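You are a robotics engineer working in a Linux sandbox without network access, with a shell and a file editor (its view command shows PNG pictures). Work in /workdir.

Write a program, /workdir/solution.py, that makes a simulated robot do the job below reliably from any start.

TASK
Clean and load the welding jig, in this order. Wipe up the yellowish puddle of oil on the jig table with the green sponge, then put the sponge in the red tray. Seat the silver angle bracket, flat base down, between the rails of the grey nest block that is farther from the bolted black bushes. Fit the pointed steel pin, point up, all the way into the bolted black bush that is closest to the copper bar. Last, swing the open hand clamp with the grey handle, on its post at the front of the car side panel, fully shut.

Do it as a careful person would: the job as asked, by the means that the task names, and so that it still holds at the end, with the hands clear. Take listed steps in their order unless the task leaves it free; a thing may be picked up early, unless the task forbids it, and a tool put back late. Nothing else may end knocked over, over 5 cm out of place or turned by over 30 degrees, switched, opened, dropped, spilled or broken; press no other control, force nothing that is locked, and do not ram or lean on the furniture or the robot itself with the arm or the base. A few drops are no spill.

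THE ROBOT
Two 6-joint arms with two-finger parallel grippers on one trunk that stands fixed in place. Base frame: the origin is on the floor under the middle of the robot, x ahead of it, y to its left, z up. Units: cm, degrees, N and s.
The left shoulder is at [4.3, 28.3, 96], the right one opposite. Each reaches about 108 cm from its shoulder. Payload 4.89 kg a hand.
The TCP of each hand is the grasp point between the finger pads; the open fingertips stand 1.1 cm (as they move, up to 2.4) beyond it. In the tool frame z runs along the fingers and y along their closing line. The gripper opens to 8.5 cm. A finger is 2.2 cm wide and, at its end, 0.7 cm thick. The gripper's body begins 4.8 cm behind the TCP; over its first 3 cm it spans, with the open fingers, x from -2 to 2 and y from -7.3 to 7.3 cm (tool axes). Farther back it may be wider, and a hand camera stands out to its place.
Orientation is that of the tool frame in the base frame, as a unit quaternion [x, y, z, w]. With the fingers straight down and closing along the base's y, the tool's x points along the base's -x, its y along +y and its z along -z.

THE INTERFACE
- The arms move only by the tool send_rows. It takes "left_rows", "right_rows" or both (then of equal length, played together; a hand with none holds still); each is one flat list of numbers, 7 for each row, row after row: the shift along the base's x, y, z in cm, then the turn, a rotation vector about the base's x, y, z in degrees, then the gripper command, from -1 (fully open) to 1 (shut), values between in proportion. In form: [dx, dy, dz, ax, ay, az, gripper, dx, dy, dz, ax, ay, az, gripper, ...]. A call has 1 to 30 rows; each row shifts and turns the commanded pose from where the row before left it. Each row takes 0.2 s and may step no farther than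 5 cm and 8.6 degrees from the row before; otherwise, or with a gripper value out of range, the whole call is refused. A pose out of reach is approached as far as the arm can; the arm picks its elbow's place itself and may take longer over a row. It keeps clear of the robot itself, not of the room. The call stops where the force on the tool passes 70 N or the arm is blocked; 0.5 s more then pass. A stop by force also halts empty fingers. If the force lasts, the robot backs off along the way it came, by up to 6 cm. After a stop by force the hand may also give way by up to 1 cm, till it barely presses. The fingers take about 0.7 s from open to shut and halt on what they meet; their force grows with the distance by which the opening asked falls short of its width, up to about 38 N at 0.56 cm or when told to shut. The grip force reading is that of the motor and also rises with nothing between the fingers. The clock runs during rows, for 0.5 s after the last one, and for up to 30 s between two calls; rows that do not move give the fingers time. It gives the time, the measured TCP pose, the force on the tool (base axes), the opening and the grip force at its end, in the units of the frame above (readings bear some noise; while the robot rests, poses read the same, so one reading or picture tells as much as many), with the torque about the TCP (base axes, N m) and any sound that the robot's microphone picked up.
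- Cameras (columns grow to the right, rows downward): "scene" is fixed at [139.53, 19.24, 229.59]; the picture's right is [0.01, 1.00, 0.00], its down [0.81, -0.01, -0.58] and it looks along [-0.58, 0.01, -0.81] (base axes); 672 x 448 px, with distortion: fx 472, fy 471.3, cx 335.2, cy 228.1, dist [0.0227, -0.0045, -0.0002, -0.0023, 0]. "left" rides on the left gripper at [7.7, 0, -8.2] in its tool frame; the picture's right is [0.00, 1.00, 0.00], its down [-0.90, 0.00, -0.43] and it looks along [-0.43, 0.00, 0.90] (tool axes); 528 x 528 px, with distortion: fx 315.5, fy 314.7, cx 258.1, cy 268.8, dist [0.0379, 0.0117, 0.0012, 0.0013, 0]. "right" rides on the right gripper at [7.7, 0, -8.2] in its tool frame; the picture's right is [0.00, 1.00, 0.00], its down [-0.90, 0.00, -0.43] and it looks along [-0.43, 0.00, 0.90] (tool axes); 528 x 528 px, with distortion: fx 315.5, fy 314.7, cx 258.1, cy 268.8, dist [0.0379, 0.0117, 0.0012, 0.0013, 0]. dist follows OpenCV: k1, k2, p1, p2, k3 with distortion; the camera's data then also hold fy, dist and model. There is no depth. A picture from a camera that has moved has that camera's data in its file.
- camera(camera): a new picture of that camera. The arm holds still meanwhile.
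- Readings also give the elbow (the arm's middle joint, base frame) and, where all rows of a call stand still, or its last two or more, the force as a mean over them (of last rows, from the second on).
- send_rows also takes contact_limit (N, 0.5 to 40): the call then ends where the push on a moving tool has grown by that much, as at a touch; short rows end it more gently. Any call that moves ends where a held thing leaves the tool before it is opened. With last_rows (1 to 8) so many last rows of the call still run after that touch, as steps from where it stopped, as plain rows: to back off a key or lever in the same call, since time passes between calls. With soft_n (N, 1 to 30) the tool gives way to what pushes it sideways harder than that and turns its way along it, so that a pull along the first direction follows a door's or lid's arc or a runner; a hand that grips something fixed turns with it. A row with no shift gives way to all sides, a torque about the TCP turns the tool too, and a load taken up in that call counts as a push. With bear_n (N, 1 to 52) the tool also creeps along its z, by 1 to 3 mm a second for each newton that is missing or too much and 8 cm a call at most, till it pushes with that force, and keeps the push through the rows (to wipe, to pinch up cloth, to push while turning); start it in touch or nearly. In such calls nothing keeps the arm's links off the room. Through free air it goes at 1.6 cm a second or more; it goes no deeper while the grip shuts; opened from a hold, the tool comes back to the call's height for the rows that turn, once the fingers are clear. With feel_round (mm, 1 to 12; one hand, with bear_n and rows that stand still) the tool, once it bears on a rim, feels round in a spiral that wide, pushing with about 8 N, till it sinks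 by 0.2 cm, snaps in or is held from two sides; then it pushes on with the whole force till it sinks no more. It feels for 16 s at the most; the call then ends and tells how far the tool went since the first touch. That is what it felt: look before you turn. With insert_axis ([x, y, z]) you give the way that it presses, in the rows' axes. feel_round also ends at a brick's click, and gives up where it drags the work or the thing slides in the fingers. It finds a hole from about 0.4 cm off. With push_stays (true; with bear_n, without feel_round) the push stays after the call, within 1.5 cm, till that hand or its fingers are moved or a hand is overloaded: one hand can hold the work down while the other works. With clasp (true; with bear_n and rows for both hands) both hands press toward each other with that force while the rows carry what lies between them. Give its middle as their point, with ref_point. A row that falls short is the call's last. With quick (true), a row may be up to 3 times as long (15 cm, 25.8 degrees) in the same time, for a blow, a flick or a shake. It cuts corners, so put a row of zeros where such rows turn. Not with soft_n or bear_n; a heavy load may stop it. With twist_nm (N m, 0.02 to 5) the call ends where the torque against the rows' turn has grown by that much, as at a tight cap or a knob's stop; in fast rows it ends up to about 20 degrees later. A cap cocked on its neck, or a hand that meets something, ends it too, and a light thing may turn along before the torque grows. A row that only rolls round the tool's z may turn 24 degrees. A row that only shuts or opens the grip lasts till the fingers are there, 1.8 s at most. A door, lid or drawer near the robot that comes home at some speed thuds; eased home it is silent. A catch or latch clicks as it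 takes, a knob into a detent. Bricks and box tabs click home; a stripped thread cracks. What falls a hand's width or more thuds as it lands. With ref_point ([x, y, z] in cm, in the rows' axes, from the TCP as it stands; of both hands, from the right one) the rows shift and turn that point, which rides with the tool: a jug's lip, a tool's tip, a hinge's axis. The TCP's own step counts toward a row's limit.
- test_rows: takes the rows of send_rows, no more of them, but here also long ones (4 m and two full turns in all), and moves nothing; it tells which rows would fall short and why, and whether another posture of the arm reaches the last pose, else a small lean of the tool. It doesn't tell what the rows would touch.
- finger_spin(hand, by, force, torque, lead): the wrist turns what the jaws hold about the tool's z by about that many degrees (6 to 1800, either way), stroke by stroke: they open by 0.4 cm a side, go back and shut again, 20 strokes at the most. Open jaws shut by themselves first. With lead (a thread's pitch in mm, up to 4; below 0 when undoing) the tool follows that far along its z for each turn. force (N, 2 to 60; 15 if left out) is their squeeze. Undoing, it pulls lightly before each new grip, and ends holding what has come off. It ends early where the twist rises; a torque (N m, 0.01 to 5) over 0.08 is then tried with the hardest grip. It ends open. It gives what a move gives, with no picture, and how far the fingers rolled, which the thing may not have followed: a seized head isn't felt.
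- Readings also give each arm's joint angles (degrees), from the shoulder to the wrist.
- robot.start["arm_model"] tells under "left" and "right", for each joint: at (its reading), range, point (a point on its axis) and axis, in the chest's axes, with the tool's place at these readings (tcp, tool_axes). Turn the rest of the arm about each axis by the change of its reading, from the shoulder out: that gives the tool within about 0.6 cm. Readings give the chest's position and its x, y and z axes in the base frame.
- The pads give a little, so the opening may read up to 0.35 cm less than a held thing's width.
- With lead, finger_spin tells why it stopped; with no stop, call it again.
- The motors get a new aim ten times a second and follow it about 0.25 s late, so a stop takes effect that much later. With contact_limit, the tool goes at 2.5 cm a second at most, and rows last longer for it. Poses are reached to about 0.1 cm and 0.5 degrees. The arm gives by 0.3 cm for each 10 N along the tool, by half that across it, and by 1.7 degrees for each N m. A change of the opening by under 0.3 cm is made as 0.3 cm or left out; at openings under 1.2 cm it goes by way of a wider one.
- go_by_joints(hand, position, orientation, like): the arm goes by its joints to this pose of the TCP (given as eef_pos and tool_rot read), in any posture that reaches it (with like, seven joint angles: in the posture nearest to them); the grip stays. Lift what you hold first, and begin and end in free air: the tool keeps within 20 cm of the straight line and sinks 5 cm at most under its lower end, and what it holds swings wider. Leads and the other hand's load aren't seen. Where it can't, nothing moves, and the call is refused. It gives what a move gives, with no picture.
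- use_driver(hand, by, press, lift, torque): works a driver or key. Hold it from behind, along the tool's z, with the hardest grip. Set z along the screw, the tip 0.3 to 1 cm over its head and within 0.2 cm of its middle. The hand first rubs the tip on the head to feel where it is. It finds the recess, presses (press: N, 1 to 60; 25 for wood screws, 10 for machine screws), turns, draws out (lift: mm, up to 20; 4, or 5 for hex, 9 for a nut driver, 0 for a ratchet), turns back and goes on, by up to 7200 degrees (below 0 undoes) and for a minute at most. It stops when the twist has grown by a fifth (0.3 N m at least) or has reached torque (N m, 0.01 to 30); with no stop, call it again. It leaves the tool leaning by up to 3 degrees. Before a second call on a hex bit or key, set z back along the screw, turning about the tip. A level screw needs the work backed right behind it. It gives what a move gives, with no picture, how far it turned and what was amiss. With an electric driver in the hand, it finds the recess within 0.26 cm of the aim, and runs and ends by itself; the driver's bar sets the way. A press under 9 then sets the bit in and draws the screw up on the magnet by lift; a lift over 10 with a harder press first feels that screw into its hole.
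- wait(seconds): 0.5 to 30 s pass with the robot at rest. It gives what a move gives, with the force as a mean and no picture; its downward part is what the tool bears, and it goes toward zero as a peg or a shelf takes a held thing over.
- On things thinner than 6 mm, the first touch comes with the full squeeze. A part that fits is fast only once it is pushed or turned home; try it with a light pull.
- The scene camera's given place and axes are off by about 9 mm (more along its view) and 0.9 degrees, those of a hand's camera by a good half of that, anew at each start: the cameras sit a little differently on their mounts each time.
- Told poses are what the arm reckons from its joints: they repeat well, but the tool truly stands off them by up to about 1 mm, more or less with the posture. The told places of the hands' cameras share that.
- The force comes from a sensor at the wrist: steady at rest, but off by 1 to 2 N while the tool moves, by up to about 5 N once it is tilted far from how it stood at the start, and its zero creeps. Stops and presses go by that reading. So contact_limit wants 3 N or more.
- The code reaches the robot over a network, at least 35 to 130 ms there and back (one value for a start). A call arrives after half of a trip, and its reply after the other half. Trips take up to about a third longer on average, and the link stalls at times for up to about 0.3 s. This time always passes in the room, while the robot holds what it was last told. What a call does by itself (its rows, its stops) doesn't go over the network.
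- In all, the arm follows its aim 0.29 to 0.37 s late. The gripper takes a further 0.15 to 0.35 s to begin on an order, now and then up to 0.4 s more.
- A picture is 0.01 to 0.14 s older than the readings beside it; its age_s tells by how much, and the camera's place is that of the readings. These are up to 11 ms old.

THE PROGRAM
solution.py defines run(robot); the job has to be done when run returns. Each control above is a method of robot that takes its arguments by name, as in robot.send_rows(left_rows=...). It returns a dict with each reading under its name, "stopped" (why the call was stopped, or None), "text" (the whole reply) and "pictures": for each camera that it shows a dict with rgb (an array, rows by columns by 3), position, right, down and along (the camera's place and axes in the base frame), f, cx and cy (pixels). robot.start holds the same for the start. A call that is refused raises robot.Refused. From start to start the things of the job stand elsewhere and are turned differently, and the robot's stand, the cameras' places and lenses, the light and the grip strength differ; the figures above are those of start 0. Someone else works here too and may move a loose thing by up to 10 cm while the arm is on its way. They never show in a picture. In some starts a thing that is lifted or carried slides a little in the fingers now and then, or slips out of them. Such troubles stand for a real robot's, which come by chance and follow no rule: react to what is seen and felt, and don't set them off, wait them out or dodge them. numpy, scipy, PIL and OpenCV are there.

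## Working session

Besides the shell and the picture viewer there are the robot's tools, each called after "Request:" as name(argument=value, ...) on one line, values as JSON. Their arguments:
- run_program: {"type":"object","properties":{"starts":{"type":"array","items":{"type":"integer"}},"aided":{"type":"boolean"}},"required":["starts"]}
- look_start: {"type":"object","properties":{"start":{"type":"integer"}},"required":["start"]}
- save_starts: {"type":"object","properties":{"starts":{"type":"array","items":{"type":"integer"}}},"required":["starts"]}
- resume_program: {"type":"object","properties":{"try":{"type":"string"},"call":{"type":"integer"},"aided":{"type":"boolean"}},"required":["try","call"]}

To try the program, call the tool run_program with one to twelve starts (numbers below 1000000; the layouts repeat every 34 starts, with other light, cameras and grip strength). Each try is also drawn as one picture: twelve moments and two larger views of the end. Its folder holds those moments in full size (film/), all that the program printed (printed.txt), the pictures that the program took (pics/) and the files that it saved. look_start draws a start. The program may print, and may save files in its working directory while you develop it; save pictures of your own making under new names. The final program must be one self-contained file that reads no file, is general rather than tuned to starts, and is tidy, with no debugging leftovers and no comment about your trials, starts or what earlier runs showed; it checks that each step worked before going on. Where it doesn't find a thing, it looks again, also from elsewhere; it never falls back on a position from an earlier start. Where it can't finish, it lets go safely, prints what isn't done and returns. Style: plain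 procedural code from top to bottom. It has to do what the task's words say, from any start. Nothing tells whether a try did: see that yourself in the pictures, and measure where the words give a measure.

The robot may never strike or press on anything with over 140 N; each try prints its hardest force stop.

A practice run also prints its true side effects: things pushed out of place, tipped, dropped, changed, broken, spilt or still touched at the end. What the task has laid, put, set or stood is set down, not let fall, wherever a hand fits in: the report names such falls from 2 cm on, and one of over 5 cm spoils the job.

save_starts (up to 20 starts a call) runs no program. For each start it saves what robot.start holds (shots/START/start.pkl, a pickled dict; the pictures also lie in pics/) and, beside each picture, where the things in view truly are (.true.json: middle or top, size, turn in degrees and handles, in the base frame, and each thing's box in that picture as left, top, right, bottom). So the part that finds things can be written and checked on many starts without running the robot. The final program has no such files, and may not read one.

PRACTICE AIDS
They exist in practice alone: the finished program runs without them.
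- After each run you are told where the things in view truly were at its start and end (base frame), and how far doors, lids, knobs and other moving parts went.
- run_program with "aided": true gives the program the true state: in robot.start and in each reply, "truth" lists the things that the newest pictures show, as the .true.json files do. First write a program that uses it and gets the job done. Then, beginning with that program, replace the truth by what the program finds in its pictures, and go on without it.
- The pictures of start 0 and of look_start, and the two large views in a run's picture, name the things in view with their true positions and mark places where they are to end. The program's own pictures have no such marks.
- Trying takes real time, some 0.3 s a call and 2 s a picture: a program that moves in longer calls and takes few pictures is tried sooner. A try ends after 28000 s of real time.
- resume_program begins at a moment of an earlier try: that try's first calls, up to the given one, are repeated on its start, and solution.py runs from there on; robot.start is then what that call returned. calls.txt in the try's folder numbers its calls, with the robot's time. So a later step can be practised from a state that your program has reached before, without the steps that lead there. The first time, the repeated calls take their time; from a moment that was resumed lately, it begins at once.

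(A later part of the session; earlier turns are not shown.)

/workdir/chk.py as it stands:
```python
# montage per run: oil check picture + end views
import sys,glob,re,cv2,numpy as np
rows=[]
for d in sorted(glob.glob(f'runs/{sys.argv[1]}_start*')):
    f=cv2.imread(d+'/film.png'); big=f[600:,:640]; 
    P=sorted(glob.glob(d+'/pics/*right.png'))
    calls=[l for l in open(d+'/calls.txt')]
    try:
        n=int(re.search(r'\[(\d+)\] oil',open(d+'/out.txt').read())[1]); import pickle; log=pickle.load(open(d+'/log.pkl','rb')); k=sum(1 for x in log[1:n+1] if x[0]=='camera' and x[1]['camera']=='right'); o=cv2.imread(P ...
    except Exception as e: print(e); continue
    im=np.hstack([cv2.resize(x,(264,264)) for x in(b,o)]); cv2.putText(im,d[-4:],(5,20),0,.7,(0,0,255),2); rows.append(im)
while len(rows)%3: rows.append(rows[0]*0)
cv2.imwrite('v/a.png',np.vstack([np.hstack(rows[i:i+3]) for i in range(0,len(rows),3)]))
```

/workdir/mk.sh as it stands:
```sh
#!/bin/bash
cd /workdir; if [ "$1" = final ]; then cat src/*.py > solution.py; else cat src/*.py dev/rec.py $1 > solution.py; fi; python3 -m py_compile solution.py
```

```bash
cd /workdir && cat src/70_wipe.py src/75_parts.py src/80_clamp.py src/90_run.py
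```

```text
# ---------------------------------------------------------------- step 1: the oil and the sponge

def above_surroundings(values, seen):
    """A map less its median over the 15 cm round each place."""
    filled = np.where(seen, values - np.median(values[seen]), 0)
    coarse = np.clip(filled[::5, ::5] * 250 + 128, 0, 255).astype(np.uint8)
    surroundings = (cv2.medianBlur(coarse, 15).astype(np.float32) - 128) / 250
    return cv2.GaussianBlur(filled - cv2.resize(surroundings, filled.shape[::-1]), (0, 0), 1.0)


def on_bare_table(view, pixels):
    """Which of these pixels show the table top, away from anything dark or strongly coloured."""
    red, blue, bright = np.moveaxis(tints(view), 2, 0)
    coloured = (np.abs(red) > 0.2) | (blue < -0.5) | (bright < -0.6)
    usable = view["clear"] * (cv2.dilate(coloured.astype(np.uint8), np.ones((7, 7))) == 0)
    return sample(usable.astype(np.float32), pixels) > 0.99


def oil_in(view, centre, reach):
    """Patches within reach of centre that are yellower and darker than the table, as places 0.2 cm apart."""
    steps = np.arange(-reach, reach, 0.2)
    places = np.dstack([*np.meshgrid(centre[0] + steps, centre[1] + steps), np.full((len(steps),) * 2, state["table"])])
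    pixels = project(view, places)
    red, blue, bright = np.moveaxis(tints(view), 2, 0)
    seen = on_bare_table(view, pixels)
    if seen.mean() < 0.02:
        return []
    yellower = above_surroundings(sample(red / 2 - blue, pixels), seen)
    darker = above_surroundings(sample(-blue - bright, pixels), seen)
    oily = np.minimum(yellower, darker / 1.3)
    count, labels, stats, _ = cv2.connectedComponentsWithStats((seen & (oily > 0.06)).astype(np.uint8))
    return [places[labels == k] for k in range(1, count)
            if stats[k, cv2.CC_STAT_AREA] >= 5 and np.percentile(oily[labels == k], 75) > 0.085]


def find_puddle(hand, views):
    """The largest oily patch in the front strip of the table."""
    for attempt in range(3):
        patches = [patch for view in views for patch in oil_in(view, state["strip"][1], 55)
                   if 100 < len(patch) < 3500 and np.ptp(patch, axis=0).max() < 18
                   and abs((patch.mean(axis=0) - state["strip"][1]) @ direction(state["back"])) < 16]
        trace("patches", [(patch.mean(axis=0)[:2].round(1).tolist(), round(len(patch) * 0.04)) for patch in patches])
        if patches:
            return max(patches, key=len)
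        views = [look_at(hand, place, 40, state["back"] + 30 * attempt, 15 * attempt, -15) for place in state["strip"]]
    raise Trouble("the puddle of oil was not found")


def take_sponge(hand):
    pose = locate(hand, "sponge")
    stops = easiest(hand, ways_to_take("sponge", pose, sponge_grips(hand, pose, (3.3, 4.1))))
    if stops is None:
        raise Trouble("there is no room to take the sponge")
    pick_up(hand, "sponge", stops)


def plan_stroke(hand, oil):
    """The straight stroke that passes over the most oil and keeps clear of everything else."""
    others, grasp, options = neighbours("sponge"), state["grasp"], []
    rim = np.vstack([grid(1.6, 4.9, 3.3, 0) + 0.5 * Z, box((-1.1, 1.1), (-4.3, 4.3), (1.5,))])
    now = heading(compose(state["aims"][hand], grasp)[1][:, 0])
    for twist, sideways, run_up in itertools.product(range(-90, 90, 15), (True, False), (4.5, 2.5, 1.0)):
        axes = turn((now + twist) * Z)
        way, across = (axes[:, 1], axes[:, 0]) if sideways else (axes[:, 0], axes[:, 1])
        half = 3.6 if sideways else 2.2
        low, high = (oil @ across).min(), (oil @ across).max()
        lanes = np.array([(low + high) / 2]) + (np.array([0, -1.5, 1.5]) if high - low < 2 * half else
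                                                np.array([-1, 1]) * ((high - low) / 2 - half + 0.5))
        for lane in lanes:
            covered = np.abs(oil @ across - lane) <= half
            if not covered.any():
                continue
            ends = [at_height(lane * across + end * way, state["table"])
                    for end in ((oil[covered] @ way).min() - run_up, (oil[covered] @ way).max() + run_up)]
            swept = (np.linspace(*ends, 8)[:, None] + rim @ axes.T).reshape(-1, 3)
            if gap_to(others, swept).min() > 1.2:
                cost = -covered.mean() - 0.03 * run_up + abs(twist) / 900 + 0.02 * abs(lane - (low + high) / 2)
                options.append((cost, [compose((end, axes), invert(grasp)) for end in ends]))
    stroke = easiest(hand, [ends for _, ends in sorted(options, key=lambda option: option[0])[:25]])
    if stroke is None:
        raise Trouble("there is no room to wipe")
    return stroke


def wipe_once(hand, start, end):
    """Press the sponge down at one end of the stroke, rub it to the other end and back, and leave it there."""
    carry(hand, compose(start, state["grasp"]))
    travel(hand, shifted(start, 1.5 * Z))
    lower_to_touch(hand, shifted(start, -1.0 * Z), 4, 0.4)
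    for goal in (end, start):
        here = state["aims"][hand]
        send(hand, between(here, (at_height(goal[0], here[0][2]), goal[1]), 1.0), bear_n=7)
    let_go(hand)


def wipe_oil(hand, puddle):
    """Wipe until no oil is seen."""
    centre, oil = puddle.mean(axis=0), puddle
    for _ in range(ATTEMPTS):
        try:
            take_sponge(hand)
            wipe_once(hand, *plan_stroke(hand, oil))
        except Mishap:
            start_anew(hand)
            continue
        view = look_at(hand, centre, 30, state["back"], 0, -22)
        patches = [patch for patch in oil_in(view, centre, 14)
                   if np.linalg.norm(patch[:, None] - puddle[::5], axis=2).min() < 6]
        trace("oil", [round(len(patch) * 0.04, 1) for patch in patches], on_bare_table(view, project(view, puddle)[None]).mean())
        if patches:
            oil = np.vstack(patches)
        elif on_bare_table(view, project(view, puddle)[None]).mean() > 0.5:
            return
    raise Trouble("some oil is left")


def sponge_in_tray(hand):
    """Whether all of the green lies within the tray's rim."""
    view = look_at(hand, state["things"]["tray"][0], 32, state["back"], 0, -14)
    tray, green = recognise("tray", [view]), blobs(view, "green", 300)
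    if not tray or not green:
        return False
    state["things"]["tray"] = tray
    border = placed(on_level(view, green[0]["border"], state["table"] + TRAY_HEIGHT), invert(tray))
    trace("sponge in tray", np.abs(border).max(axis=0))
    return np.all(np.abs(border[:, :2]) < (9.9, 4.9))


def lay_in_tray(hand):
    """Bring the sponge over the tray and set it down there; if the tray has been moved, on the table."""
    tray = locate(hand, "tray")
    goal = take_part(hand, "sponge", [compose(tray, (TRAY_FLOOR * Z, turn(yaw * Z))) for yaw in (0, 180)])
    carry(hand, goal)
    pose, score = fit(TRAY, tray, [look(hand)], ON_TABLE, (9, 6, 4, 3))
    trace("tray before", pose[0] - tray[0], score)
    if score > GOOD_FIT["tray"] and np.linalg.norm(pose[0] - tray[0]) < 0.8:
        # The fingers stay high: deep in the tray they would wedge between its walls as they open.
        lower_to_touch(hand, compose(shifted(goal, 0.5 * Z), invert(state["grasp"])), 3.5)
    else:
        put_aside(hand, goal[1])
    let_go(hand)


def stow_sponge(hand):
    for _ in range(ATTEMPTS):
        try:
            lay_in_tray(hand)
        except Mishap:
            start_anew(hand)
        if sponge_in_tray(hand):
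            return
    raise Trouble("the sponge is not in the tray")


# ---------------------------------------------------------------- step 2: the bracket

def seats_in(nest):
    return [compose(nest, (np.zeros(3), turn(yaw * Z))) for yaw in (0, 180)]


def nearest_seat(nest, bracket):
    return max(seats_in(nest), key=lambda seat: seat[1][:, 0] @ bracket[1][:, 0])


def lower_bracket(hand, nest):
    """Line the held bracket up with the pocket and lower it between the rails; failing that, onto the table."""
    for nudge in nudges(hand, 0.1, 0.23):
        view = look(hand)
        watch_grasp(hand, view)
        seen, score = fit(NEST, nest, [view], LEVEL, others=[(BRACKET, held_pose(hand))])
        trace("nest", round(score, 2), (seen[0] - nest[0]) @ nest[1], turn_vector(seen[1] @ nest[1].T))
        trusted = score > 0.3 and np.linalg.norm(seen[0] - nest[0]) < 0.5
        seat = nearest_seat(seen if trusted else nest, held_pose(hand))
        lower_into(hand, shifted(seat, nudge), RAIL_HEIGHT)
        if held_pose(hand)[0][2] < seat[0][2] + 0.4:
            return
        lift_to(hand, seat[0][2] + RAIL_HEIGHT + 1)
    put_aside(hand, seat[1])


def bracket_seated(hand, nest):
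    """Whether the bracket lies level on the floor of the pocket; on a rail it would tilt by 14 degrees."""
    guess = state["things"]["bracket"]
    if np.linalg.norm(flat(guess[0] - nest[0])) > 10:
        return False
    views = [look_at(hand, nest[0], 22, state["back"] + twist, lean) for twist, lean in ((-50, 0), (10, 10))]
    pose, score = best_of([fit(BRACKET, start, views, ANY_WAY, others=[(NEST, nest)])
                           for start in [guess] + seats_in(nest)])
    offset = (pose[0] - nest[0]) @ nest[1]
    trace("seated", round(score, 2), offset, angle_between(pose[1][:, 2], Z))
    if score < PLAIN_FIT["bracket"]:
        return False
    state["things"]["bracket"] = pose
    return np.abs(offset).max() < 0.3 and angle_between(pose[1][:, 2], Z) < 5


def seat_bracket(hand, nest):
    for _ in range(ATTEMPTS):
        try:
            carry(hand, take_part(hand, "bracket", seats_in(nest)))
            lower_bracket(hand, nest)
            let_go(hand)
        except Mishap:
            start_anew(hand)
        if bracket_seated(hand, nest):
            return
    raise Trouble("the bracket is not seated")


# ---------------------------------------------------------------- step 3: the pin

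def upright_over(place, pin):
    return place, swing(pin[1][:, 2], Z) @ pin[1]


def lower_pin(hand, bush):
    """Line the held pin up with the bore and push it home; failing that, stand it on the table."""
    for nudge in nudges(hand, 0.5, 0.6):
        watch_grasp(hand, look(hand))
        lower_into(hand, upright_over(bush[0] + nudge, held_pose(hand)), BUSH_HEIGHT)
        if held_pose(hand)[0][2] > bush[0][2] + 0.3:
            send(hand, [state["aims"][hand]] * 2, bear_n=10, feel_round=6, insert_axis=[0, 0, -1])
            trace("felt", held_pose(hand)[0] - bush[0])
        if held_pose(hand)[0][2] < bush[0][2] + 1.8:
            return
        lift_to(hand, bush[0][2] + BUSH_HEIGHT + 1)
    put_aside(hand, upright_over(bush[0], held_pose(hand))[1])


def pin_fitted(hand, bush):
    """Whether the pin stands in the bush with its collar down on the rim."""
    guess = state["things"]["pin"]
    if np.linalg.norm(flat(guess[0] - bush[0])) > 10:
        return False
    views = [look_at(hand, bush[0] + 4 * Z, 20, state["back"] + twist, lean) for twist, lean in ((-70, 30), (0, 30))]
    pose, score = best_of([fit(PIN, start, views, ANY_WAY, others=[(BUSH, bush)])
                           for start in (guess, upright_over(bush[0], guess))])
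    trace("fitted", round(score, 2), pose[0] - bush[0], angle_between(pose[1][:, 2], Z))
    if score < PLAIN_FIT["pin"]:
        return False
    state["things"]["pin"] = pose
    return abs(pose[0][2] - bush[0][2]) < 0.25 and np.linalg.norm(pose[0] - bush[0]) < 0.5


def bring_pin(hand, bush):
    """Take the pin, see exactly where the bush is while the pin does not yet hide it, and lower the pin into it."""
    goal = take_part(hand, "pin", [(bush[0], turn(yaw * Z)) for yaw in range(0, 360, 30)])
    carry(hand, goal, short=4.5)
    view = look(hand)
    watch_grasp(hand, view)
    seen, score = fit(BUSH, bush, [view], SLIDING, (8, 5, 3, 2, 2), [(PIN, held_pose(hand))])
    trace("bush", round(score, 2), seen[0] - bush[0])
    carry(hand, upright_over(bush[0], goal))
    lower_pin(hand, seen if score > 0.4 else bush)
    let_go(hand)


def fit_pin(hand, bush):
    for _ in range(ATTEMPTS):
        try:
            bring_pin(hand, bush)
        except Mishap:
            start_anew(hand)
        if pin_fitted(hand, bush):
            return
    raise Trouble("the pin is not in the bush")


# ---------------------------------------------------------------- step 4: the clamp

def clamp_pose(pivot, facing, elevation):
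    """A clamp whose handle stands this high above the level, and shuts toward the heading facing."""
    hinge = np.cross(Z, direction(facing))
    return pivot, turn(hinge * elevation) @ np.array([-direction(facing), Z, hinge]).T


def handle_elevation(clamp):
    return np.degrees(np.arctan2(clamp[1][2, 0], clamp[1][2, 1]))


def clamp_freedom(clamp):
    return np.vstack([LEVEL, np.r_[0, 0, 0, clamp[1][:, 2]]])


def grey_handle(clamp, view):
    points = np.linspace(10.5 * X, 17.5 * X, 8) @ clamp[1].T + clamp[0]
    red, blue, _ = np.median(sample(tints(view), project(view, points)[None])[0], axis=0)
    return in_sight(view, points).all() and abs(red) < 0.3 and abs(blue) < 0.3


def spot_clamp(view, elevations):
    """The best match to an open grey clamp along the front of the car panel, or None."""
    jig = turn((state["back"] - 90) * Z)
    tiles = grid(8, 80, 8, 8) @ jig.T + state["front"]
    guesses = [clamp_pose(tile, state["back"], elevation) for tile in tiles[in_sight(view, tiles)]
               for elevation in elevations]
    found = search(CLAMP, guesses, [view], grid(0.75, 4.5, 4.5, 4.5), 0.75, SHIFTING, 12,
                   lambda pose: grey_handle(pose, view))
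    trace("spot clamp", found[0][0][0] if found else None, found[0][1] if found else 0)
    return found[0][0] if found and found[0][1] > 0.38 else None


def keep_clear_of(clamp):
    """Make the clamp's post known to the planning of paths."""
    state["room"][1:] = [(CLAMP_POST, (clamp[0], turn((state["back"] - 90) * Z)))]


def look_at_clamp(hand, pivot, aside):
    """A picture from above, with the line of sight turned aside from the plane in which the handle swings."""
    aside *= np.sign(wrap(outward(hand, pivot) - state["back"] + 30))
    options = [[looking_pose(pivot + 6 * Z, tool_turn(state["back"] + aside + twist, lean), distance)]
               for twist, distance, lean in itertools.product((0, -12, 12), (42, 50), (45, 55, 65, 75))]
    stops = easiest(hand, options, 8)
    if stops is None:
        raise Trouble("no reachable place to look at the clamp from")
    travel(hand, *stops)
    return look(hand)


def measure_clamp(hand, guess):
    """The clamp's exact pose from two close pictures, or None if no grey clamp is there."""
    views = [look_at_clamp(hand, guess[0], aside) for aside in (30, 60)]
    guesses = [clamp_pose(guess[0], state["back"], elevation) for elevation in np.arange(HANDLE_OPEN - 15, 120, 5)]
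    clamp, score = search(CLAMP, guesses, views, grid(0.5, 5, 5, 5), 0.5, clamp_freedom(guess), 3)[0]
    trace("clamp", clamp[0], handle_elevation(clamp), heading(clamp[1][:, 2]), score)
    return clamp if score > 0.42 and grey_handle(clamp, views[1]) else None


def find_clamp(hand, guess):
    """Go by the first sighting; failing that, look along the front of the panel."""
    along = np.cross(direction(state["back"]), Z)
    for shift in (None, -35, 0, 35):
        if shift is not None:
            guess = spot_clamp(look_at_clamp(hand, state["front"] + shift * along, 20), (20, HANDLE_OPEN, 48))
        clamp = guess and measure_clamp(hand, guess)
        if clamp:
            keep_clear_of(clamp)
            return clamp
    raise Trouble("the clamp with the grey handle was not found")


def on_handle(clamp, elevation, slant):
    """Tool pose that holds the handle at this elevation; the wrist turns less far than the handle does."""
    facing = heading(np.cross(clamp[1][:, 2], Z))
    lean = 90 - HANDLE_OPEN + slant - 0.6 * (elevation - HANDLE_OPEN)
    return clamp[0] + 15 * clamp_pose(clamp[0], facing, elevation)[1][:, 0], tool_turn(facing, lean)


def drawn_back(pose, distance):
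    return shifted(pose, -distance * pose[1][:, 2])


def choose_swing(clamp):
    """The hand, and the slant of its fingers to the handle, that can make the whole swing."""
    hands = sorted(state["arms"], key=lambda hand: np.linalg.norm(state["arms"][hand]["points"][0] - clamp[0]))
    for hand, slant in itertools.product(hands, (-12, 0, 15, 30, 45)):
        elevations = np.linspace(handle_elevation(clamp), HANDLE_SHUT + 4, 6)
        arc = [on_handle(clamp, elevation, slant) for elevation in elevations]
        stops = [drawn_back(arc[0], 9)] + arc + [drawn_back(arc[-1], 7)]
        if gap_to([(CLAMP, clamp)], np.linspace(state["aims"][hand][0], stops[0][0], 30)).min() > 4 \
                and plan(hand, stops, 8.0)[1] > 8 and easiest(hand, [stops], 8):
            return hand, slant
    raise Trouble("no hand can reach the clamp's handle")


def swing_handle(clamp):
    """Take the handle, swing it over till it meets its stop, let go and go back."""
    hand, slant = choose_swing(clamp)
    home, start = state["aims"][hand], handle_elevation(clamp)
    grasp = on_handle(clamp, start, slant)
    trace("swing", hand, slant)
    travel(hand, drawn_back(grasp, 9))
    set_opening(hand, 7.0)
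    if not move(hand, grasp, 0.5, contact_limit=8):
        set_opening(hand, 0)
        if 2.4 < opening(hand) < 3.6:
            for last, step, force in ((HANDLE_SHUT - 5, 2.0, 25), (HANDLE_SHUT + 4, 0.7, 15)):
                arc = [on_handle(clamp, elevation, slant) for elevation in np.arange(start + step, last, step)]
                if send(hand, arc, contact_limit=force):
                    break
                start = max(start, last - step)
        set_opening(hand, 7.0)
    move(hand, drawn_back(state["aims"][hand], 7), 2.0)
    travel(hand, home)


def shut_clamp(hand, guess):
    set_opening(hand, FULL_OPENING)
    clamp = find_clamp(hand, guess)
    for _ in range(3):
        swing_handle(clamp)
        guesses = [clamp_pose(clamp[0], state["back"], elevation) for elevation in np.arange(HANDLE_OPEN, 120, 3)]
        clamp, score = search(CLAMP, guesses, [look(hand)], grid(1, 0, 0, 0), 0.5, clamp_freedom(clamp)[4:], 4)[0]
        trace("clamp after", handle_elevation(clamp), score)
        if score > 0.35 and handle_elevation(clamp) > HANDLE_SHUT - 2.5:
            return
        clamp = find_clamp(hand, clamp)
    raise Trouble("the clamp is not shut")


# ---------------------------------------------------------------- the whole job

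def trace(*words):
    pass


def begin(robot):
    start = robot.start
    state.clear()
    state.update(robot=robot, readings=dict(start), room=[], table=0.0, things={}, fixed=[], blocked=[], held=None,
                 arms={hand: read_arm(start, hand) for hand in ("left", "right")},
                 mounts={name: np.zeros(6) for name in ("left", "right", "scene")},
                 grips={"left": -1.0, "right": -1.0})
    state["aims"] = {hand: tool_pose(hand) for hand in state["arms"]}


def make_safe():
    """Set down whatever a hand holds, and take the hands clear."""
    for hand in state["arms"]:
        try:
            if state["held"] and state["grips"][hand] > -0.5:
                set_down(hand)
            set_opening(hand, FULL_OPENING)
            rise(hand, state["table"] + CRUISING_HEIGHT)
        except Mishap:
            start_anew(hand)


def twice(step, *arguments):
    """Do a step; if it fails, put things down and try once more."""
    try:
        return step(*arguments)
    except Exception as trouble:
        trace(__import__("traceback").format_exc())
        print(f"Trying again: {trouble}.")
        make_safe()
        return step(*arguments)


def run(robot):
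    begin(robot)
    to_do = ["wipe up the oil", "put the sponge in the tray", "seat the bracket", "fit the pin", "shut the clamp"]
    first_views = {name: view_of(name, picture) for name, picture in robot.start["pictures"].items()}
    try:
        hand, nest, bush, views = twice(survey, list(first_views.values()))
        clamp = spot_clamp(first_views["scene"], (HANDLE_OPEN,))
        if clamp:
            keep_clear_of(clamp)
        puddle = find_puddle(hand, views)
        state["free places"] = [at_height(state["things"]["sponge"][0], state["table"]), puddle.mean(axis=0)]
        steps = ((wipe_oil, puddle), (stow_sponge,), (seat_bracket, nest), (fit_pin, bush), (shut_clamp, clamp))
        for step, *arguments in steps:
            twice(step, hand, *arguments)
            to_do.pop(0)
        print("The job is done.")
    except Exception as trouble:
        trace(__import__("traceback").format_exc())
        print(f"Stopped: {trouble}. Not done: {', '.join(to_do)}.")
        make_safe()
```

```bash
cd /workdir && for d in runs/043_start*; do echo -n "$d"; awk '/way bracket/{printf "\n [lean %d w %s]",$6,$11} /gripped/{printf " g%s",$NF} /down bracket/{printf " %s",$4} /STOP/{printf " STOP"} /SEATED/{printf " OK"}' $d/out.txt; echo; done
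```

```text
runs/043_start102
 [lean 15 w 8.0] g0.69 0.01 OK g0.64
 [lean 15 w 8.0] g0.6 -0.02 OK g0.64
 [lean 15 w 8.0] g0.68 0.01 OK g0.63
 [lean 15 w 8.0] g0.69 -0.0 OK
runs/043_start1020
 [lean 15 w 8.0]
 [lean 15 w 8.0] g0.68 -0.01 OK g0.63
 [lean 15 w 8.0] g0.62 -0.01 OK g0.61
 [lean 15 w 8.0] g0.68 -0.02 OK g0.62
 [lean 15 w 8.0] g0.67 0.01 OK
runs/043_start3415
 [lean 15 w 8.0] g0.69 STOP
 [lean 15 w 8.0] g0.7 0.02 OK g0.5
 [lean 14 w 8.0] g0.69 0.7 0.75 0.72 -0.07 OK g0.46
 [lean 15 w 8.0] g0.71 -0.0 OK g0.66
 [lean 14 w 8.0] g0.69 1.18 -0.0 OK
runs/043_start3433
 [lean 15 w 8.0] g0.7 STOP
 [lean 15 w 8.0] g0.69 -0.0 OK g0.64
 [lean 15 w 8.0] g0.64 -0.01 OK g0.66 STOP
 [lean 15 w 8.0] g0.64 0.06 OK g0.63
 [lean 14 w 8.0] g0.71 0.03 OK
runs/043_start3463
 [lean 15 w 8.0] g0.7 -0.01 OK g0.66
 [lean 14 w 8.0] g0.66 -0.01 OK g0.69
 [lean 14 w 8.0] g0.75 0.02 OK g0.7
 [lean 15 w 8.0] g0.73 STOP
 [lean 15 w 8.0] g0.7 -0.01 OK
runs/043_start3466
 [lean 15 w 8.0] g0.69 -0.03 OK g0.64
 [lean 14 w 8.0] g0.68 0.84 0.82 1.21 0.84 1.21 0.83 1.24 1.19 1.19 0.0 OK g0.47
 [lean 14 w 8.0] g0.74 0.02 OK g0.65
 [lean 15 w 8.0] g0.7 0.02 OK
```

```bash
cd /workdir && grep -n -E "way bracket|gripped|in hand|nest |down bracket|lined up|SEATED|seated" runs/043_start3466/out.txt | sed -n 1,70p | cut -c1-200; echo; grep -n -E "way bracket|gripped|in hand|nest |down bracket|SEATED|seated" runs/043_start3415/out.txt | cut -c1-200 | sed -n 1,40p
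```

```text
15:[41] lined up 0 [0.06 0.09 0.  ] -0.29
22:[59] way bracket True lean 15.0 15.0 yaw 44.58 44.77 8.0 36.3
24:[64] lined up 1 [0.   0.05 0.  ] -0.32
26:[68] gripped [-0.02  0.04  0.02] 0.69
28:[72] in hand bracket 0.65 0.66 [ 0.02 -0.    0.01] [0.   0.79 0.  ]
29:[72] nest 0.63 [ 0.02 -0.03  0.01] [0.   0.   0.28]
30:[75] lined up 2 [ 0.03 -0.02  0.  ] -0.24
31:[76] down bracket -0.03
33:[85] seated 0.72 [ 0.05 -0.1  -0.01] 1.74
34:[85] SEATED 0
36:[94] lined up 1 [-0.07  0.03  0.  ] -0.21
38:[98] gripped [ 0.   -0.04 -0.05] 0.64
41:[109] way bracket True lean 14.82 15.0 yaw 29.72 44.77 8.0 44.54
43:[114] lined up 1 [-0.11  0.02  0.  ] -0.05
45:[118] gripped [ 0.2   0.09 -0.02] 0.68
47:[122] in hand bracket 0.72 0.73 [ 0.03  0.   -0.04] [ 0.   -0.19  0.  ]
48:[122] nest 0.6 [ 0.02 -0.02  0.01] [0.   0.   0.23]
49:[129] lined up 6 [-0.01  0.02  0.  ] 0.39
50:[130] down bracket 0.84
52:[132] in hand bracket 0.73 0.74 [ 0.03  0.   -0.03] [-0.   -0.07 -0.  ]
53:[132] nest 0.61 [ 0.03 -0.01  0.01] [0.  0.  0.2]
54:[135] lined up 2 [0.02 0.01 0.  ] -0.15
55:[136] down bracket 0.82
57:[138] in hand bracket 0.74 0.74 [ 0.03  0.   -0.02] [-0.    0.07 -0.  ]
58:[138] nest 0.6 [ 0.04 -0.01  0.01] [0.   0.   0.18]
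59:[142] lined up 3 [0.03 0.   0.  ] 0.34
60:[143] down bracket 1.21
62:[145] in hand bracket 0.74 0.74 [ 0.02  0.   -0.02] [-0.    0.06 -0.  ]
63:[145] nest 0.59 [ 0.02 -0.04  0.01] [0.   0.   0.22]
64:[148] lined up 2 [0.02 0.01 0.  ] -0.16
65:[149] down bracket 0.84
67:[151] in hand bracket 0.74 0.76 [ 0.02  0.   -0.02] [-0.    0.06 -0.  ]
68:[151] nest 0.61 [ 0.02 -0.01 -0.  ] [0.  0.  0.3]
69:[158] lined up 6 [0.03 0.03 0.  ] -0.06
70:[159] down bracket 1.21
72:[161] in hand bracket 0.75 0.75 [ 0.03  0.   -0.02] [0.   0.16 0.  ]
73:[161] nest 0.63 [-0.   -0.02  0.02] [0.   0.   0.24]
74:[164] lined up 2 [0.01 0.01 0.  ] -0.11
75:[165] down bracket 0.83
77:[167] in hand bracket 0.73 0.74 [ 0.04  0.   -0.02] [0.   0.23 0.  ]
78:[167] nest 0.63 [ 0.01 -0.    0.  ] [0.   0.   0.28]
79:[171] lined up 3 [ 0.04 -0.01  0.  ] -0.09
80:[172] down bracket 1.24
82:[174] in hand bracket 0.73 0.75 [ 0.03 -0.   -0.01] [0.   0.29 0.  ]
83:[174] nest 0.58 [ 0.02 -0.03 -0.01] [0.  0.  0.2]
84:[181] lined up 6 [ 0.04 -0.01  0.  ] 0.35
85:[182] down bracket 1.19
87:[184] in hand bracket 0.74 0.74 [ 0.03 -0.   -0.02] [0.   0.14 0.  ]
88:[184] nest 0.59 [0.02 0.   0.  ] [0.   0.   0.25]
89:[187] lined up 2 [-0.    0.03  0.  ] -0.13
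90:[188] down bracket 1.19
92:[190] in hand bracket 0.74 0.75 [ 0.02  0.   -0.02] [ 0.   -0.01  0.  ]
93:[190] nest 0.59 [0.02 0.   0.01] [0.   0.   0.22]
94:[192] lined up 1 [-0.   -0.02  0.  ] -0.15
95:[193] down bracket 0.0
97:[202] seated 0.74 [ 0.06 -0.06 -0.02] 0.62
98:[202] SEATED 1
100:[211] lined up 1 [-0.08 -0.02  0.  ] -0.2
102:[215] gripped [0.04 0.08 0.35] 0.47
105:[226] way bracket True lean 14.83 15.0 yaw 114.73 44.77 8.0 36.36
107:[230] lined up 0 [-0.08  0.03  0.  ] -0.18
109:[234] gripped [-0.01  0.   -0.02] 0.74
111:[238] in hand bracket 0.68 0.68 [ 0.   -0.    0.02] [0.   0.35 0.  ]
112:[238] nest 0.65 [ 0.   -0.03  0.02] [0.  0.  0.3]
113:[246] lined up 7 [-0.01 -0.    0.  ] -0.12
114:[247] down bracket 0.02
116:[256] seated 0.75 [ 0.   -0.13 -0.03] 1.22
117:[256] SEATED 2
119:[265] lined up 1 [-0.1   0.03  0.  ] -0.18
121:[269] gripped [0.02 0.03 0.01] 0.65

23:[59] way bracket True lean 15.0 15.0 yaw 44.43 44.93 8.0 50.47
27:[68] gripped [-0.01  0.11  0.  ] 0.69
32:[81] way bracket True lean 15.0 15.0 yaw 41.07 44.93 8.0 50.47
36:[89] gripped [-0.    0.13 -0.  ] 0.7
38:[93] in hand bracket 0.68 0.68 [ 0.   -0.    0.01] [0.   0.31 0.  ]
39:[93] nest 0.59 [ 0.02 -0.06 -0.01] [0.   0.   0.13]
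41:[99] down bracket 0.02
43:[108] seated 0.65 [-0.02 -0.16 -0.09] 1.69
44:[108] SEATED 0
48:[120] gripped [0.08 0.31 0.09] 0.5
51:[131] way bracket True lean 14.97 15.0 yaw 21.84 44.93 8.0 50.6
55:[139] gripped [ 0.2   0.14 -0.13] 0.69
57:[143] in hand bracket 0.52 0.62 [-0.11 -0.   -0.18] [-0.   -3.09 -0.  ]
58:[143] nest 0.6 [ 0.03 -0.04 -0.02] [0.   0.   0.08]
60:[145] down bracket 0.7
62:[147] in hand bracket 0.54 0.63 [-0.11 -0.   -0.17] [ 0.   -2.98  0.  ]
63:[147] nest 0.62 [ 0.02 -0.04 -0.02] [0.   0.   0.06]
65:[149] down bracket 0.75
67:[151] in hand bracket 0.54 0.63 [-0.11 -0.   -0.17] [-0.   -2.98 -0.  ]
68:[151] nest 0.61 [ 0.01 -0.04 -0.02] [0.   0.   0.06]
70:[156] down bracket 0.72
72:[158] in hand bracket 0.52 0.64 [-0.11 -0.   -0.17] [-0.   -2.97 -0.  ]
73:[158] nest 0.57 [ 0.03 -0.03 -0.01] [0.  0.  0.1]
75:[167] down bracket -0.07
77:[176] seated 0.68 [-0.   -0.14 -0.18] 0.59
78:[176] SEATED 1
82:[188] gripped [ 0.49 -0.05 -0.13] 0.46
85:[199] way bracket True lean 15.07 15.0 yaw 120.04 44.93 8.0 50.61
89:[207] gripped [-0.    0.09  0.01] 0.71
91:[211] in hand bracket 0.33 0.68 [-0.06 -0.    0.14] [-0.   -2.64  0.  ]
92:[211] nest 0.6 [ 0.02 -0.07 -0.03] [0.   0.   0.21]
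94:[217] down bracket -0.0
96:[226] seated 0.71 [ 0.01 -0.11 -0.07] 1.38
97:[226] SEATED 2
101:[238] gripped [0.01 0.08 0.  ] 0.66
105:[249] way bracket True lean 14.85 15.0 yaw 46.25 44.93 8.0 49.53
109:[257] gripped [ 0.02  0.13 -0.01] 0.69
111:[261] in hand bracket 0.69 0.7 [-0.01 -0.    0.01] [ 0.   -0.18 -0.  ]
112:[261] nest 0.62 [ 0.02 -0.06 -0.02] [0.   0.   0.14]
114:[269] down bracket 1.18
```

```bash
cd /workdir && cp -r src src_v8 && cat dev/fault.py && ./mk.sh dev/fault.py && cat sm.sh
```

```text
# dev only: the harness itself displaces or drops things, or falsifies the grasp, to exercise the recovery code
_F={}; _send=send; _locate=locate; _inner=_run
KINDS=dict(sponge=('drop','move','slide'),bracket=('drop','move','slide'),pin=('drop','drop','move','slide'))
def send(hand,path,**options):
    f=_F.get(state.get('held'))
    if f and not _F['busy'] and f[0] in('drop','slide') and not options and len(path)>1:
        far=sum(np.linalg.norm(b[0]-a[0]) for a,b in zip([state['aims'][hand]]+path,path))
        if far>f[1]:
            k=max(1,int(len(path)*f[1]/far)); name=state['held']; _F.pop(name); _again(name); _send(hand,path[:k]); rng=_F['rng']
            if f[0]=='drop':
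                trace('FAULT drop',name,held_pose(hand)[0]); g=state['grips'][hand]
                set_opening(hand,min(opening(hand)+1.5,8.5) if name!='sponge' else 8.5); _send(hand,[state['aims'][hand]]*3)
                raise Mishap('the held thing slipped out')
            d=np.array([rng.uniform(-.6,.6),0,rng.uniform(-.8,.1)]); a=rng.uniform(-10,10); trace('FAULT slide',name,d,a)
            g0=state['grasp']; state['grasp']=compose((d+Z,turn(a*Y)),shifted(g0,-Z))
            if name!='sponge': state['grasp in view']=compose(state['grasp in view'],compose(invert(g0),state['grasp']))
            return _send(hand,path[k:])
        _F[state['held']]=(f[0],f[1]-far)
    return _send(hand,path,**options)
def locate(hand,name):
    f=_F.get(name)
    if f and f[0]=='move' and not _F['busy']:
        _F.pop(name); _again(name); _F['busy']=True; rng=_F['rng']; pose=_locate(hand,name); M=MODELS[name]
        for _ in range(200):
            g=(pose[0]+rng.uniform(4,10)*direction(rng.uniform(0,360)),turn(rng.uniform(-20,20)*Z)@pose[1])
            if gap_to(neighbours(name),placed(M['points'],g)).min()<.8 or (g[0]-state['strip'][1])@direction(state['back'])<-8: continue
            stops=choose_way(hand,name,pose,[g])
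            if stops: break
        pick_up(hand,name,stops); carry(hand,g); set_down(hand); trace('FAULT move',name,pose[0],g[0])
        state['things'][name]=pose; _F['busy']=False
        look_at(hand,middle_of(M,pose),27,state['back'])
        return pose
    return _locate(hand,name)
FAR={'sponge':60,'bracket':30,'pin':30}
def _again(name):
    rng=_F['rng']; _F['n'+name]=_F.get('n'+name,0)+1
    if _F['n'+name]<2: _F[name]=('drop',rng.uniform(1,FAR[name]*.7))
def _run(robot):
    rng=np.random.default_rng(int(robot.start['pictures']['scene']['rgb'].astype(np.int64).sum())); _F.clear(); _F.update(rng=rng,busy=False)
    for name,kinds in KINDS.items():
        _F[name]=(kinds[rng.integers(len(kinds))],rng.uniform(1,FAR[name]))
    _out.append('FAULTS '+str({k:(v[0],round(v[1])) for k,v in _F.items() if k in KINDS}))
    _inner(robot)
#!/bin/bash
# sm.sh run : one-line summaries
for d in runs/$1_start*; do f=$d/out.txt; [ -f $f ] || continue; echo "${d#runs/} calls $(tail -1 $f | cut -d']' -f1 | tr -d '[') brk $(grep -c 'down bracket' $f) pin $(grep -c 'down pin' $f) felt $(grep -c '] felt' $f) strokes $(grep -c '] oil' $f) takes $(grep -c '] way' $f) moved $(grep -c 'TRUTH moved' $f) left $(grep -c 'STOP.*left the tool' $f) stops $(grep -c 'STOP' $f) | $(head -c 200 $d/printed.txt | tr '\n' ' ')"; done
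```

Request:
run_program(starts=[0,1,15,24,29,32,28,30], aided=true)

```text
start 0: the program ran to its end; ended at 365 s after 273 calls; force stops 0; side effects: none; picture: runs/044_start0/film.png
truly, at the start (base frame, cm): scouring sponge middle [53.7, -5.7, 72.6]; shim tray middle [29.0, 33.2, 72.5], turned -45.0 degrees; gusset bracket middle [64.3, 4.9, 72.8], turned -45.0 degrees; left bracket nest top [57.3, 27.6, 74.0], turned -45.0 degrees; locating pin middle [72.8, -6.4, 75.0], turned -45.0 degrees; left pin bush top [95.5, -13.4, 71.0], turned -45.0 degrees; front middle hand clamp middle [45.2, 55.1, 125.0], turned to 75.0 degrees (shut 0.0, open 75.0)
truly, at the end (base frame, cm): scouring sponge middle [29.0, 33.1, 73.0]; shim tray middle [29.0, 33.2, 72.5], turned -45.0 degrees; gusset bracket middle [57.4, 27.6, 75.8], turned -45.0 degrees; left bracket nest top [57.3, 27.6, 74.0], turned -45.0 degrees; locating pin middle [95.5, -13.5, 75.0], turned -88.0 degrees; left pin bush top [95.5, -13.4, 71.0], turned -45.0 degrees; front middle hand clamp middle [50.4, 60.3, 119.5], turned to -0.0 degrees (shut 0.0, open 75.0)
truly, parts that move: front middle hand clamp turns from 0 (shut) to 75 (open) degrees: 75 at the start, -0 to 75 on the way, -0 at the end; front left hand clamp turns from 0 (shut) to 75 (open) degrees: -0 at the start, -0 to -0 on the way, -0 at the end
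The job is done.
ok cpu 44 MB 247

start 1: the program ran to its end; ended at 391 s after 280 calls; force stops 0; side effects: none; picture: runs/044_start1/film.png
truly, at the start (base frame, cm): scouring sponge middle [53.7, -12.7, 72.6]; shim tray middle [29.0, 26.2, 72.5], turned -45.0 degrees; gusset bracket middle [64.3, -2.1, 72.8], turned -45.0 degrees; left bracket nest top [57.3, 20.5, 74.0], turned -45.0 degrees; locating pin middle [72.8, -13.4, 75.0], turned -45.0 degrees; left pin bush top [95.5, -20.5, 71.0], turned -45.0 degrees; front middle hand clamp middle [45.2, 48.1, 125.0], turned to 75.0 degrees (shut 0.0, open 75.0)
truly, at the end (base frame, cm): scouring sponge middle [29.4, 26.2, 73.0]; shim tray middle [29.0, 26.2, 72.5], turned -45.0 degrees; gusset bracket middle [57.3, 20.5, 75.8], turned -45.0 degrees; left bracket nest top [57.3, 20.5, 74.0], turned -45.0 degrees; locating pin middle [95.5, -20.5, 75.0], turned 19.0 degrees; left pin bush top [95.5, -20.5, 71.0], turned -45.0 degrees; front middle hand clamp middle [50.4, 53.2, 119.5], turned to -0.0 degrees (shut 0.0, open 75.0)
truly, parts that move: front middle hand clamp turns from 0 (shut) to 75 (open) degrees: 75 at the start, -0 to 75 on the way, -0 at the end; front left hand clamp turns from 0 (shut) to 75 (open) degrees: -0 at the start, -0 to -0 on the way, -0 at the end
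The job is done.
ok cpu 55 MB 253

start 15: the program ran to its end; ended at 299 s after 213 calls; force stops 0; side effects: none; picture: runs/044_start15/film.png
truly, at the start (base frame, cm): scouring sponge middle [57.3, -9.2, 72.6]; shim tray middle [32.5, 29.7, 72.5], turned -45.0 degrees; gusset bracket middle [67.9, 1.4, 72.8], turned -45.0 degrees; left bracket nest top [60.8, 24.0, 74.0], turned -45.0 degrees; locating pin middle [76.4, -9.9, 75.0], turned -45.0 degrees; left pin bush top [99.0, -17.0, 71.0], turned -45.0 degrees; front middle hand clamp middle [48.8, 51.6, 125.0], turned to 75.0 degrees (shut 0.0, open 75.0)
truly, at the end (base frame, cm): scouring sponge middle [32.8, 29.7, 73.0]; shim tray middle [32.5, 29.7, 72.5], turned -45.0 degrees; gusset bracket middle [60.9, 24.1, 75.8], turned -45.0 degrees; left bracket nest top [60.8, 24.0, 74.0], turned -45.0 degrees; locating pin middle [98.9, -16.9, 75.0], turned -47.0 degrees; left pin bush top [99.0, -17.0, 71.0], turned -45.0 degrees; front middle hand clamp middle [53.9, 56.7, 119.5], turned to -0.0 degrees (shut 0.0, open 75.0)
truly, parts that move: front middle hand clamp turns from 0 (shut) to 75 (open) degrees: 75 at the start, -0 to 75 on the way, -0 at the end; front left hand clamp turns from 0 (shut) to 75 (open) degrees: -0 at the start, -0 to -0 on the way, -0 at the end
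The job is done.
ok cpu 33 MB 265

start 24: the program ran to its end; ended at 387 s after 283 calls; force stops 0; side effects: none; picture: runs/044_start24/film.png
truly, at the start (base frame, cm): scouring sponge middle [57.3, -2.1, 72.6]; shim tray middle [32.5, 36.8, 72.5], turned -45.0 degrees; gusset bracket middle [67.9, 8.5, 72.8], turned -45.0 degrees; left bracket nest top [60.8, 31.1, 74.0], turned -45.0 degrees; locating pin middle [76.4, -2.8, 75.0], turned -45.0 degrees; left pin bush top [99.0, -9.9, 71.0], turned -45.0 degrees; front middle hand clamp middle [48.8, 58.7, 125.0], turned to 75.0 degrees (shut 0.0, open 75.0)
truly, at the end (base frame, cm): scouring sponge middle [32.5, 36.9, 73.0]; shim tray middle [32.5, 36.8, 72.5], turned -45.0 degrees; gusset bracket middle [60.8, 31.2, 75.8], turned -45.0 degrees; left bracket nest top [60.8, 31.1, 74.0], turned -45.0 degrees; locating pin middle [99.1, -9.9, 75.0], turned 84.0 degrees; left pin bush top [99.0, -9.9, 71.0], turned -45.0 degrees; front middle hand clamp middle [53.9, 63.8, 119.5], turned to -0.0 degrees (shut 0.0, open 75.0)
truly, parts that move: front middle hand clamp turns from 0 (shut) to 75 (open) degrees: 75 at the start, -0 to 75 on the way, -0 at the end; front left hand clamp turns from 0 (shut) to 75 (open) degrees: -0 at the start, -0 to -0 on the way, -0 at the end
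The job is done.
ok cpu 55 MB 246

start 29: the program ran to its end; ended at 351 s after 265 calls; force stops 0; side effects: none; picture: runs/044_start29/film.png
truly, at the start (base frame, cm): scouring sponge middle [60.8, -5.7, 72.6]; shim tray middle [36.1, 33.2, 72.5], turned -45.0 degrees; gusset bracket middle [71.4, 4.9, 72.8], turned -45.0 degrees; left bracket nest top [64.3, 27.6, 74.0], turned -45.0 degrees; locating pin middle [79.9, -6.4, 75.0], turned -45.0 degrees; left pin bush top [102.5, -13.4, 71.0], turned -45.0 degrees; front middle hand clamp middle [52.3, 55.1, 125.0], turned to 75.0 degrees (shut 0.0, open 75.0)
truly, at the end (base frame, cm): scouring sponge middle [36.2, 33.2, 73.0]; shim tray middle [36.1, 33.2, 72.5], turned -45.0 degrees; gusset bracket middle [64.3, 27.6, 75.8], turned 135.0 degrees; left bracket nest top [64.3, 27.6, 74.0], turned -45.0 degrees; locating pin middle [102.5, -13.5, 75.0], turned -75.0 degrees; left pin bush top [102.5, -13.4, 71.0], turned -45.0 degrees; front middle hand clamp middle [57.5, 60.3, 119.5], turned to -0.0 degrees (shut 0.0, open 75.0)
truly, parts that move: front middle hand clamp turns from 0 (shut) to 75 (open) degrees: 75 at the start, -0 to 75 on the way, -0 at the end; front left hand clamp turns from 0 (shut) to 75 (open) degrees: -0 at the start, -0 to -0 on the way, -0 at the end
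The job is done.
ok cpu 24 MB 246

start 32: the program ran to its end; ended at 874 s after 739 calls; force stops 0; side effects: none; picture: runs/044_start32/film.png
truly, at the start (base frame, cm): scouring sponge middle [64.4, -9.2, 72.6]; shim tray middle [39.6, 29.7, 72.5], turned -45.0 degrees; gusset bracket middle [75.0, 1.4, 72.8], turned -45.0 degrees; left bracket nest top [67.9, 24.1, 74.0], turned -45.0 degrees; locating pin middle [83.4, -9.9, 75.0], turned -45.0 degrees; left pin bush top [106.1, -16.9, 71.0], turned -45.0 degrees; front middle hand clamp middle [55.8, 51.6, 125.0], turned to 75.0 degrees (shut 0.0, open 75.0)
truly, at the end (base frame, cm): scouring sponge middle [39.7, 29.7, 73.0]; shim tray middle [39.6, 29.7, 72.5], turned -45.0 degrees; gusset bracket middle [68.0, 24.1, 75.8], turned -44.0 degrees; left bracket nest top [67.9, 24.1, 74.0], turned -45.0 degrees; locating pin middle [106.1, -16.9, 75.0], turned -159.0 degrees; left pin bush top [106.1, -16.9, 71.0], turned -45.0 degrees; front middle hand clamp middle [61.0, 56.8, 119.5], turned to -0.0 degrees (shut 0.0, open 75.0)
truly, parts that move: front middle hand clamp turns from 0 (shut) to 75 (open) degrees: 75 at the start, -0 to 75 on the way, -0 at the end; front left hand clamp turns from 0 (shut) to 75 (open) degrees: -0 at the start, -0 to -0 on the way, -0 at the end
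The job is done.
ok cpu 137 MB 252

start 28: the program ran to its end; ended at 340 s after 253 calls; force stops 0; side effects: none; picture: runs/044_start28/film.png
truly, at the start (base frame, cm): scouring sponge middle [34.0, -57.0, 72.6]; shim tray middle [44.0, -12.0, 72.5], turned -90.0 degrees; gusset bracket middle [49.0, -57.0, 72.8], turned -90.0 degrees; left bracket nest top [60.0, -36.0, 74.0], turned -90.0 degrees; locating pin middle [47.0, -71.0, 75.0], turned -90.0 degrees; left pin bush top [58.0, -92.0, 71.0], turned -90.0 degrees; front middle hand clamp middle [71.0, -8.0, 125.0], turned to 75.0 degrees (shut 0.0, open 75.0); front left hand clamp middle [78.4, 29.7, 119.4], turned to -0.0 degrees (shut 0.0, open 75.0)
truly, at the end (base frame, cm): scouring sponge middle [44.0, -12.2, 73.0]; shim tray middle [44.0, -12.0, 72.5], turned -90.0 degrees; gusset bracket middle [60.0, -36.0, 75.8], turned -90.0 degrees; left bracket nest top [60.0, -36.0, 74.0], turned -90.0 degrees; locating pin middle [57.9, -92.0, 75.0], turned -86.0 degrees; left pin bush top [58.0, -92.0, 71.0], turned -90.0 degrees; front middle hand clamp middle [78.3, -8.0, 119.5], turned to -0.0 degrees (shut 0.0, open 75.0); front left hand clamp middle [78.4, 29.7, 119.4], turned to -0.0 degrees (shut 0.0, open 75.0)
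truly, parts that move: front middle hand clamp turns from 0 (shut) to 75 (open) degrees: 75 at the start, -0 to 75 on the way, -0 at the end; front left hand clamp turns from 0 (shut) to 75 (open) degrees: -0 at the start, -0 to -0 on the way, -0 at the end
The job is done.
ok cpu 44 MB 246

start 30: the program ran to its end; ended at 469 s after 367 calls; force stops 0; side effects: none; picture: runs/044_start30/film.png
truly, at the start (base frame, cm): scouring sponge middle [34.0, -57.0, 72.6]; shim tray middle [44.0, -12.0, 72.5], turned -90.0 degrees; gusset bracket middle [49.0, -57.0, 72.8], turned -90.0 degrees; left bracket nest top [60.0, -36.0, 74.0], turned -90.0 degrees; locating pin middle [47.0, -71.0, 75.0], turned -90.0 degrees; left pin bush top [58.0, -92.0, 71.0], turned -90.0 degrees; front middle hand clamp middle [71.0, -8.0, 125.0], turned to 75.0 degrees (shut 0.0, open 75.0); front left hand clamp middle [78.4, 29.7, 119.4], turned to -0.0 degrees (shut 0.0, open 75.0)
truly, at the end (base frame, cm): scouring sponge middle [44.1, -12.4, 73.0]; shim tray middle [44.0, -12.0, 72.5], turned -90.0 degrees; gusset bracket middle [60.0, -36.0, 75.8], turned -90.0 degrees; left bracket nest top [60.0, -36.0, 74.0], turned -90.0 degrees; locating pin middle [58.1, -92.0, 75.0], turned -48.0 degrees; left pin bush top [58.0, -92.0, 71.0], turned -90.0 degrees; front middle hand clamp middle [78.3, -8.0, 119.5], turned to -0.0 degrees (shut 0.0, open 75.0); front left hand clamp middle [78.4, 29.7, 119.4], turned to -0.0 degrees (shut 0.0, open 75.0)
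truly, parts that move: front middle hand clamp turns from 0 (shut) to 75 (open) degrees: 75 at the start, -0 to 75 on the way, -0 at the end; front left hand clamp turns from 0 (shut) to 75 (open) degrees: -0 at the start, -0 to -0 on the way, -0 at the end
The job is done.
ok cpu 56 MB 248
```

```bash
cd /workdir && ./sm.sh 044; for d in runs/044_start*; do echo -n "$d"; awk '/FAULT /{printf " <%s %s>",$3,$4} /way (bracket|pin)/{printf "\n [%s %s lean %d w %s]",$3,$4,$6,$11} /gripped/{printf " g%s",$NF} /down (bracket|pin)/{printf " %s",$4} /felt/{printf " felt"} /] drag /{printf " DRAG"} /STOP/{printf " STOP"} /seated|fitted/{printf " chk%s",$3}' $d/out.txt; echo; done; python3 chk.py 044
```

```text
044_start0 calls 273 brk 1 pin 1 felt 1 strokes 1 takes 5 moved 0 left 0 stops 0 | The job is done. ok cpu 44 MB 247 
044_start1 calls 280 brk 1 pin 1 felt 0 strokes 1 takes 7 moved 1 left 2 stops 2 | The job is done. ok cpu 55 MB 253 
044_start15 calls 213 brk 2 pin 1 felt 0 strokes 1 takes 4 moved 0 left 0 stops 0 | The job is done. ok cpu 33 MB 265 
044_start24 calls 283 brk 1 pin 1 felt 1 strokes 1 takes 7 moved 1 left 0 stops 0 | The job is done. ok cpu 55 MB 246 
044_start28 calls 253 brk 1 pin 1 felt 0 strokes 1 takes 6 moved 0 left 0 stops 0 | The job is done. ok cpu 44 MB 246 
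044_start29 calls 265 brk 2 pin 1 felt 1 strokes 1 takes 5 moved 0 left 0 stops 0 | The job is done. ok cpu 24 MB 246 
044_start30 calls 367 brk 4 pin 1 felt 1 strokes 1 takes 9 moved 3 left 2 stops 2 | The job is done. ok cpu 56 MB 248 
044_start32 calls 739 brk 45 pin 1 felt 0 strokes 1 takes 9 moved 0 left 2 stops 2 | The job is done. ok cpu 137 MB 252 
runs/044_start0 <move sponge> <drop sponge>
 [bracket True lean 15 w 8.0] g0.72 <slide bracket> 0.08 chk0.7
 [pin True lean 40 w 1.8] g0.76 <drop pin>
 [pin False lean 20 w 8.1] g0.57 <drop pin>
 [pin True lean 45 w 1.8] g0.59 2.38 felt chk0.7
runs/044_start1 <slide sponge> <drop sponge>
 [bracket True lean 15 w 8.0] g0.71 <slide bracket> 0.01 chk0.66
 [pin True lean 40 w 1.8] g0.82 <drop pin>
 [pin True lean 45 w 1.8] g0.61 STOP
 [pin True lean 45 w 1.8] g0.62 STOP
 [pin True lean 45 w 1.8] g0.61 0.02 chk0.69
runs/044_start15 <slide sponge>
 [bracket True lean 15 w 8.0] g0.73 1.21 0.02 chk0.73
 [pin True lean 40 w 1.8] g0.83 <drop pin> chk0.12
 [pin True lean 41 w 1.8] g0.52 -0.05 chk0.75
runs/044_start24 <drop sponge>
 [bracket True lean 15 w 8.0] g0.67 0.15 chk0.66
 [pin True lean 40 w 1.8] g0.68 <drop pin>
 [pin False lean 25 w 1.8] g0.62 <drop pin>
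 [pin False lean 0 w 1.8] g0.53
 [pin True lean 45 w 1.8] g0.64 2.8 felt chk0.71
runs/044_start28 <slide sponge> g0.69 <move bracket>
 [bracket True lean 15 w 8.0]
 [bracket True lean 15 w 8.0] g0.71 <drop bracket>
 [bracket True lean 15 w 8.0] g0.71 0.07 chk0.73
 [pin True lean 40 w 1.8] g0.75 <slide pin> <drop pin> chk0.17
 [pin True lean 41 w 1.8] g0.59 0.16 chk0.71
runs/044_start29 <move sponge> <drop sponge>
 [bracket True lean 15 w 8.0] g0.72 <drop bracket>
 [bracket True lean 0 w 0.25] g0.56 <drop bracket>
 [bracket True lean 0 w 0.25] g0.56 1.61 0.34 chk0.72
 [pin True lean 40 w 1.8] g0.79 <slide pin> 2.89 felt chk0.71
runs/044_start30 <slide sponge> g0.68 <move bracket>
 [bracket True lean 15 w 8.0]
 [bracket True lean 15 w 8.0]
 [bracket True lean 15 w 8.0] g0.73 <drop bracket>
 [bracket True lean 0 w 0.25] g0.43 1.34 1.32 1.42 0.15 chk0.7
 [pin True lean 40 w 1.8] g0.8 <drop pin>
 [pin False lean 40 w 8.1] g0.13 STOP chk0.12 DRAG STOP
 [pin False lean 0 w 1.8] g0.63
 [pin True lean 45 w 1.8] g0.6 2.78 felt chk0.72
runs/044_start32 <move sponge> <drop sponge>
 [bracket True lean 15 w 8.0] g0.65 <drop bracket> chk0.3
 [bracket True lean 23 w 8.0] g0.35 1.36 1.34 1.38 1.36 1.4 1.25 1.4 1.19 1.39 1.1 1.38 1.62 1.33 1.3 0.94 1.28 1.23 1.22 1.16 1.19 1.11 1.16 <drop bracket> chk0.26
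 [bracket True lean 13 w 8.0] g0.34 1.37 1.23 0.68 0.65 0.67 0.67 0.65 1.06 0.7 0.83 0.7 0.68 0.69 1.09 0.7 0.63 0.67 0.87 0.66 1.09 0.7 1.11
 [bracket True lean 15 w 8.0] g0.66 STOP
 [bracket True lean 15 w 8.0] g0.72 -0.01 chk0.64
 [pin True lean 48 w 1.8] g0.79 STOP
 [pin True lean 45 w 1.8] g0.51 <drop pin>
 [pin True lean 45 w 1.8] g0.53 0.0 chk0.61
```

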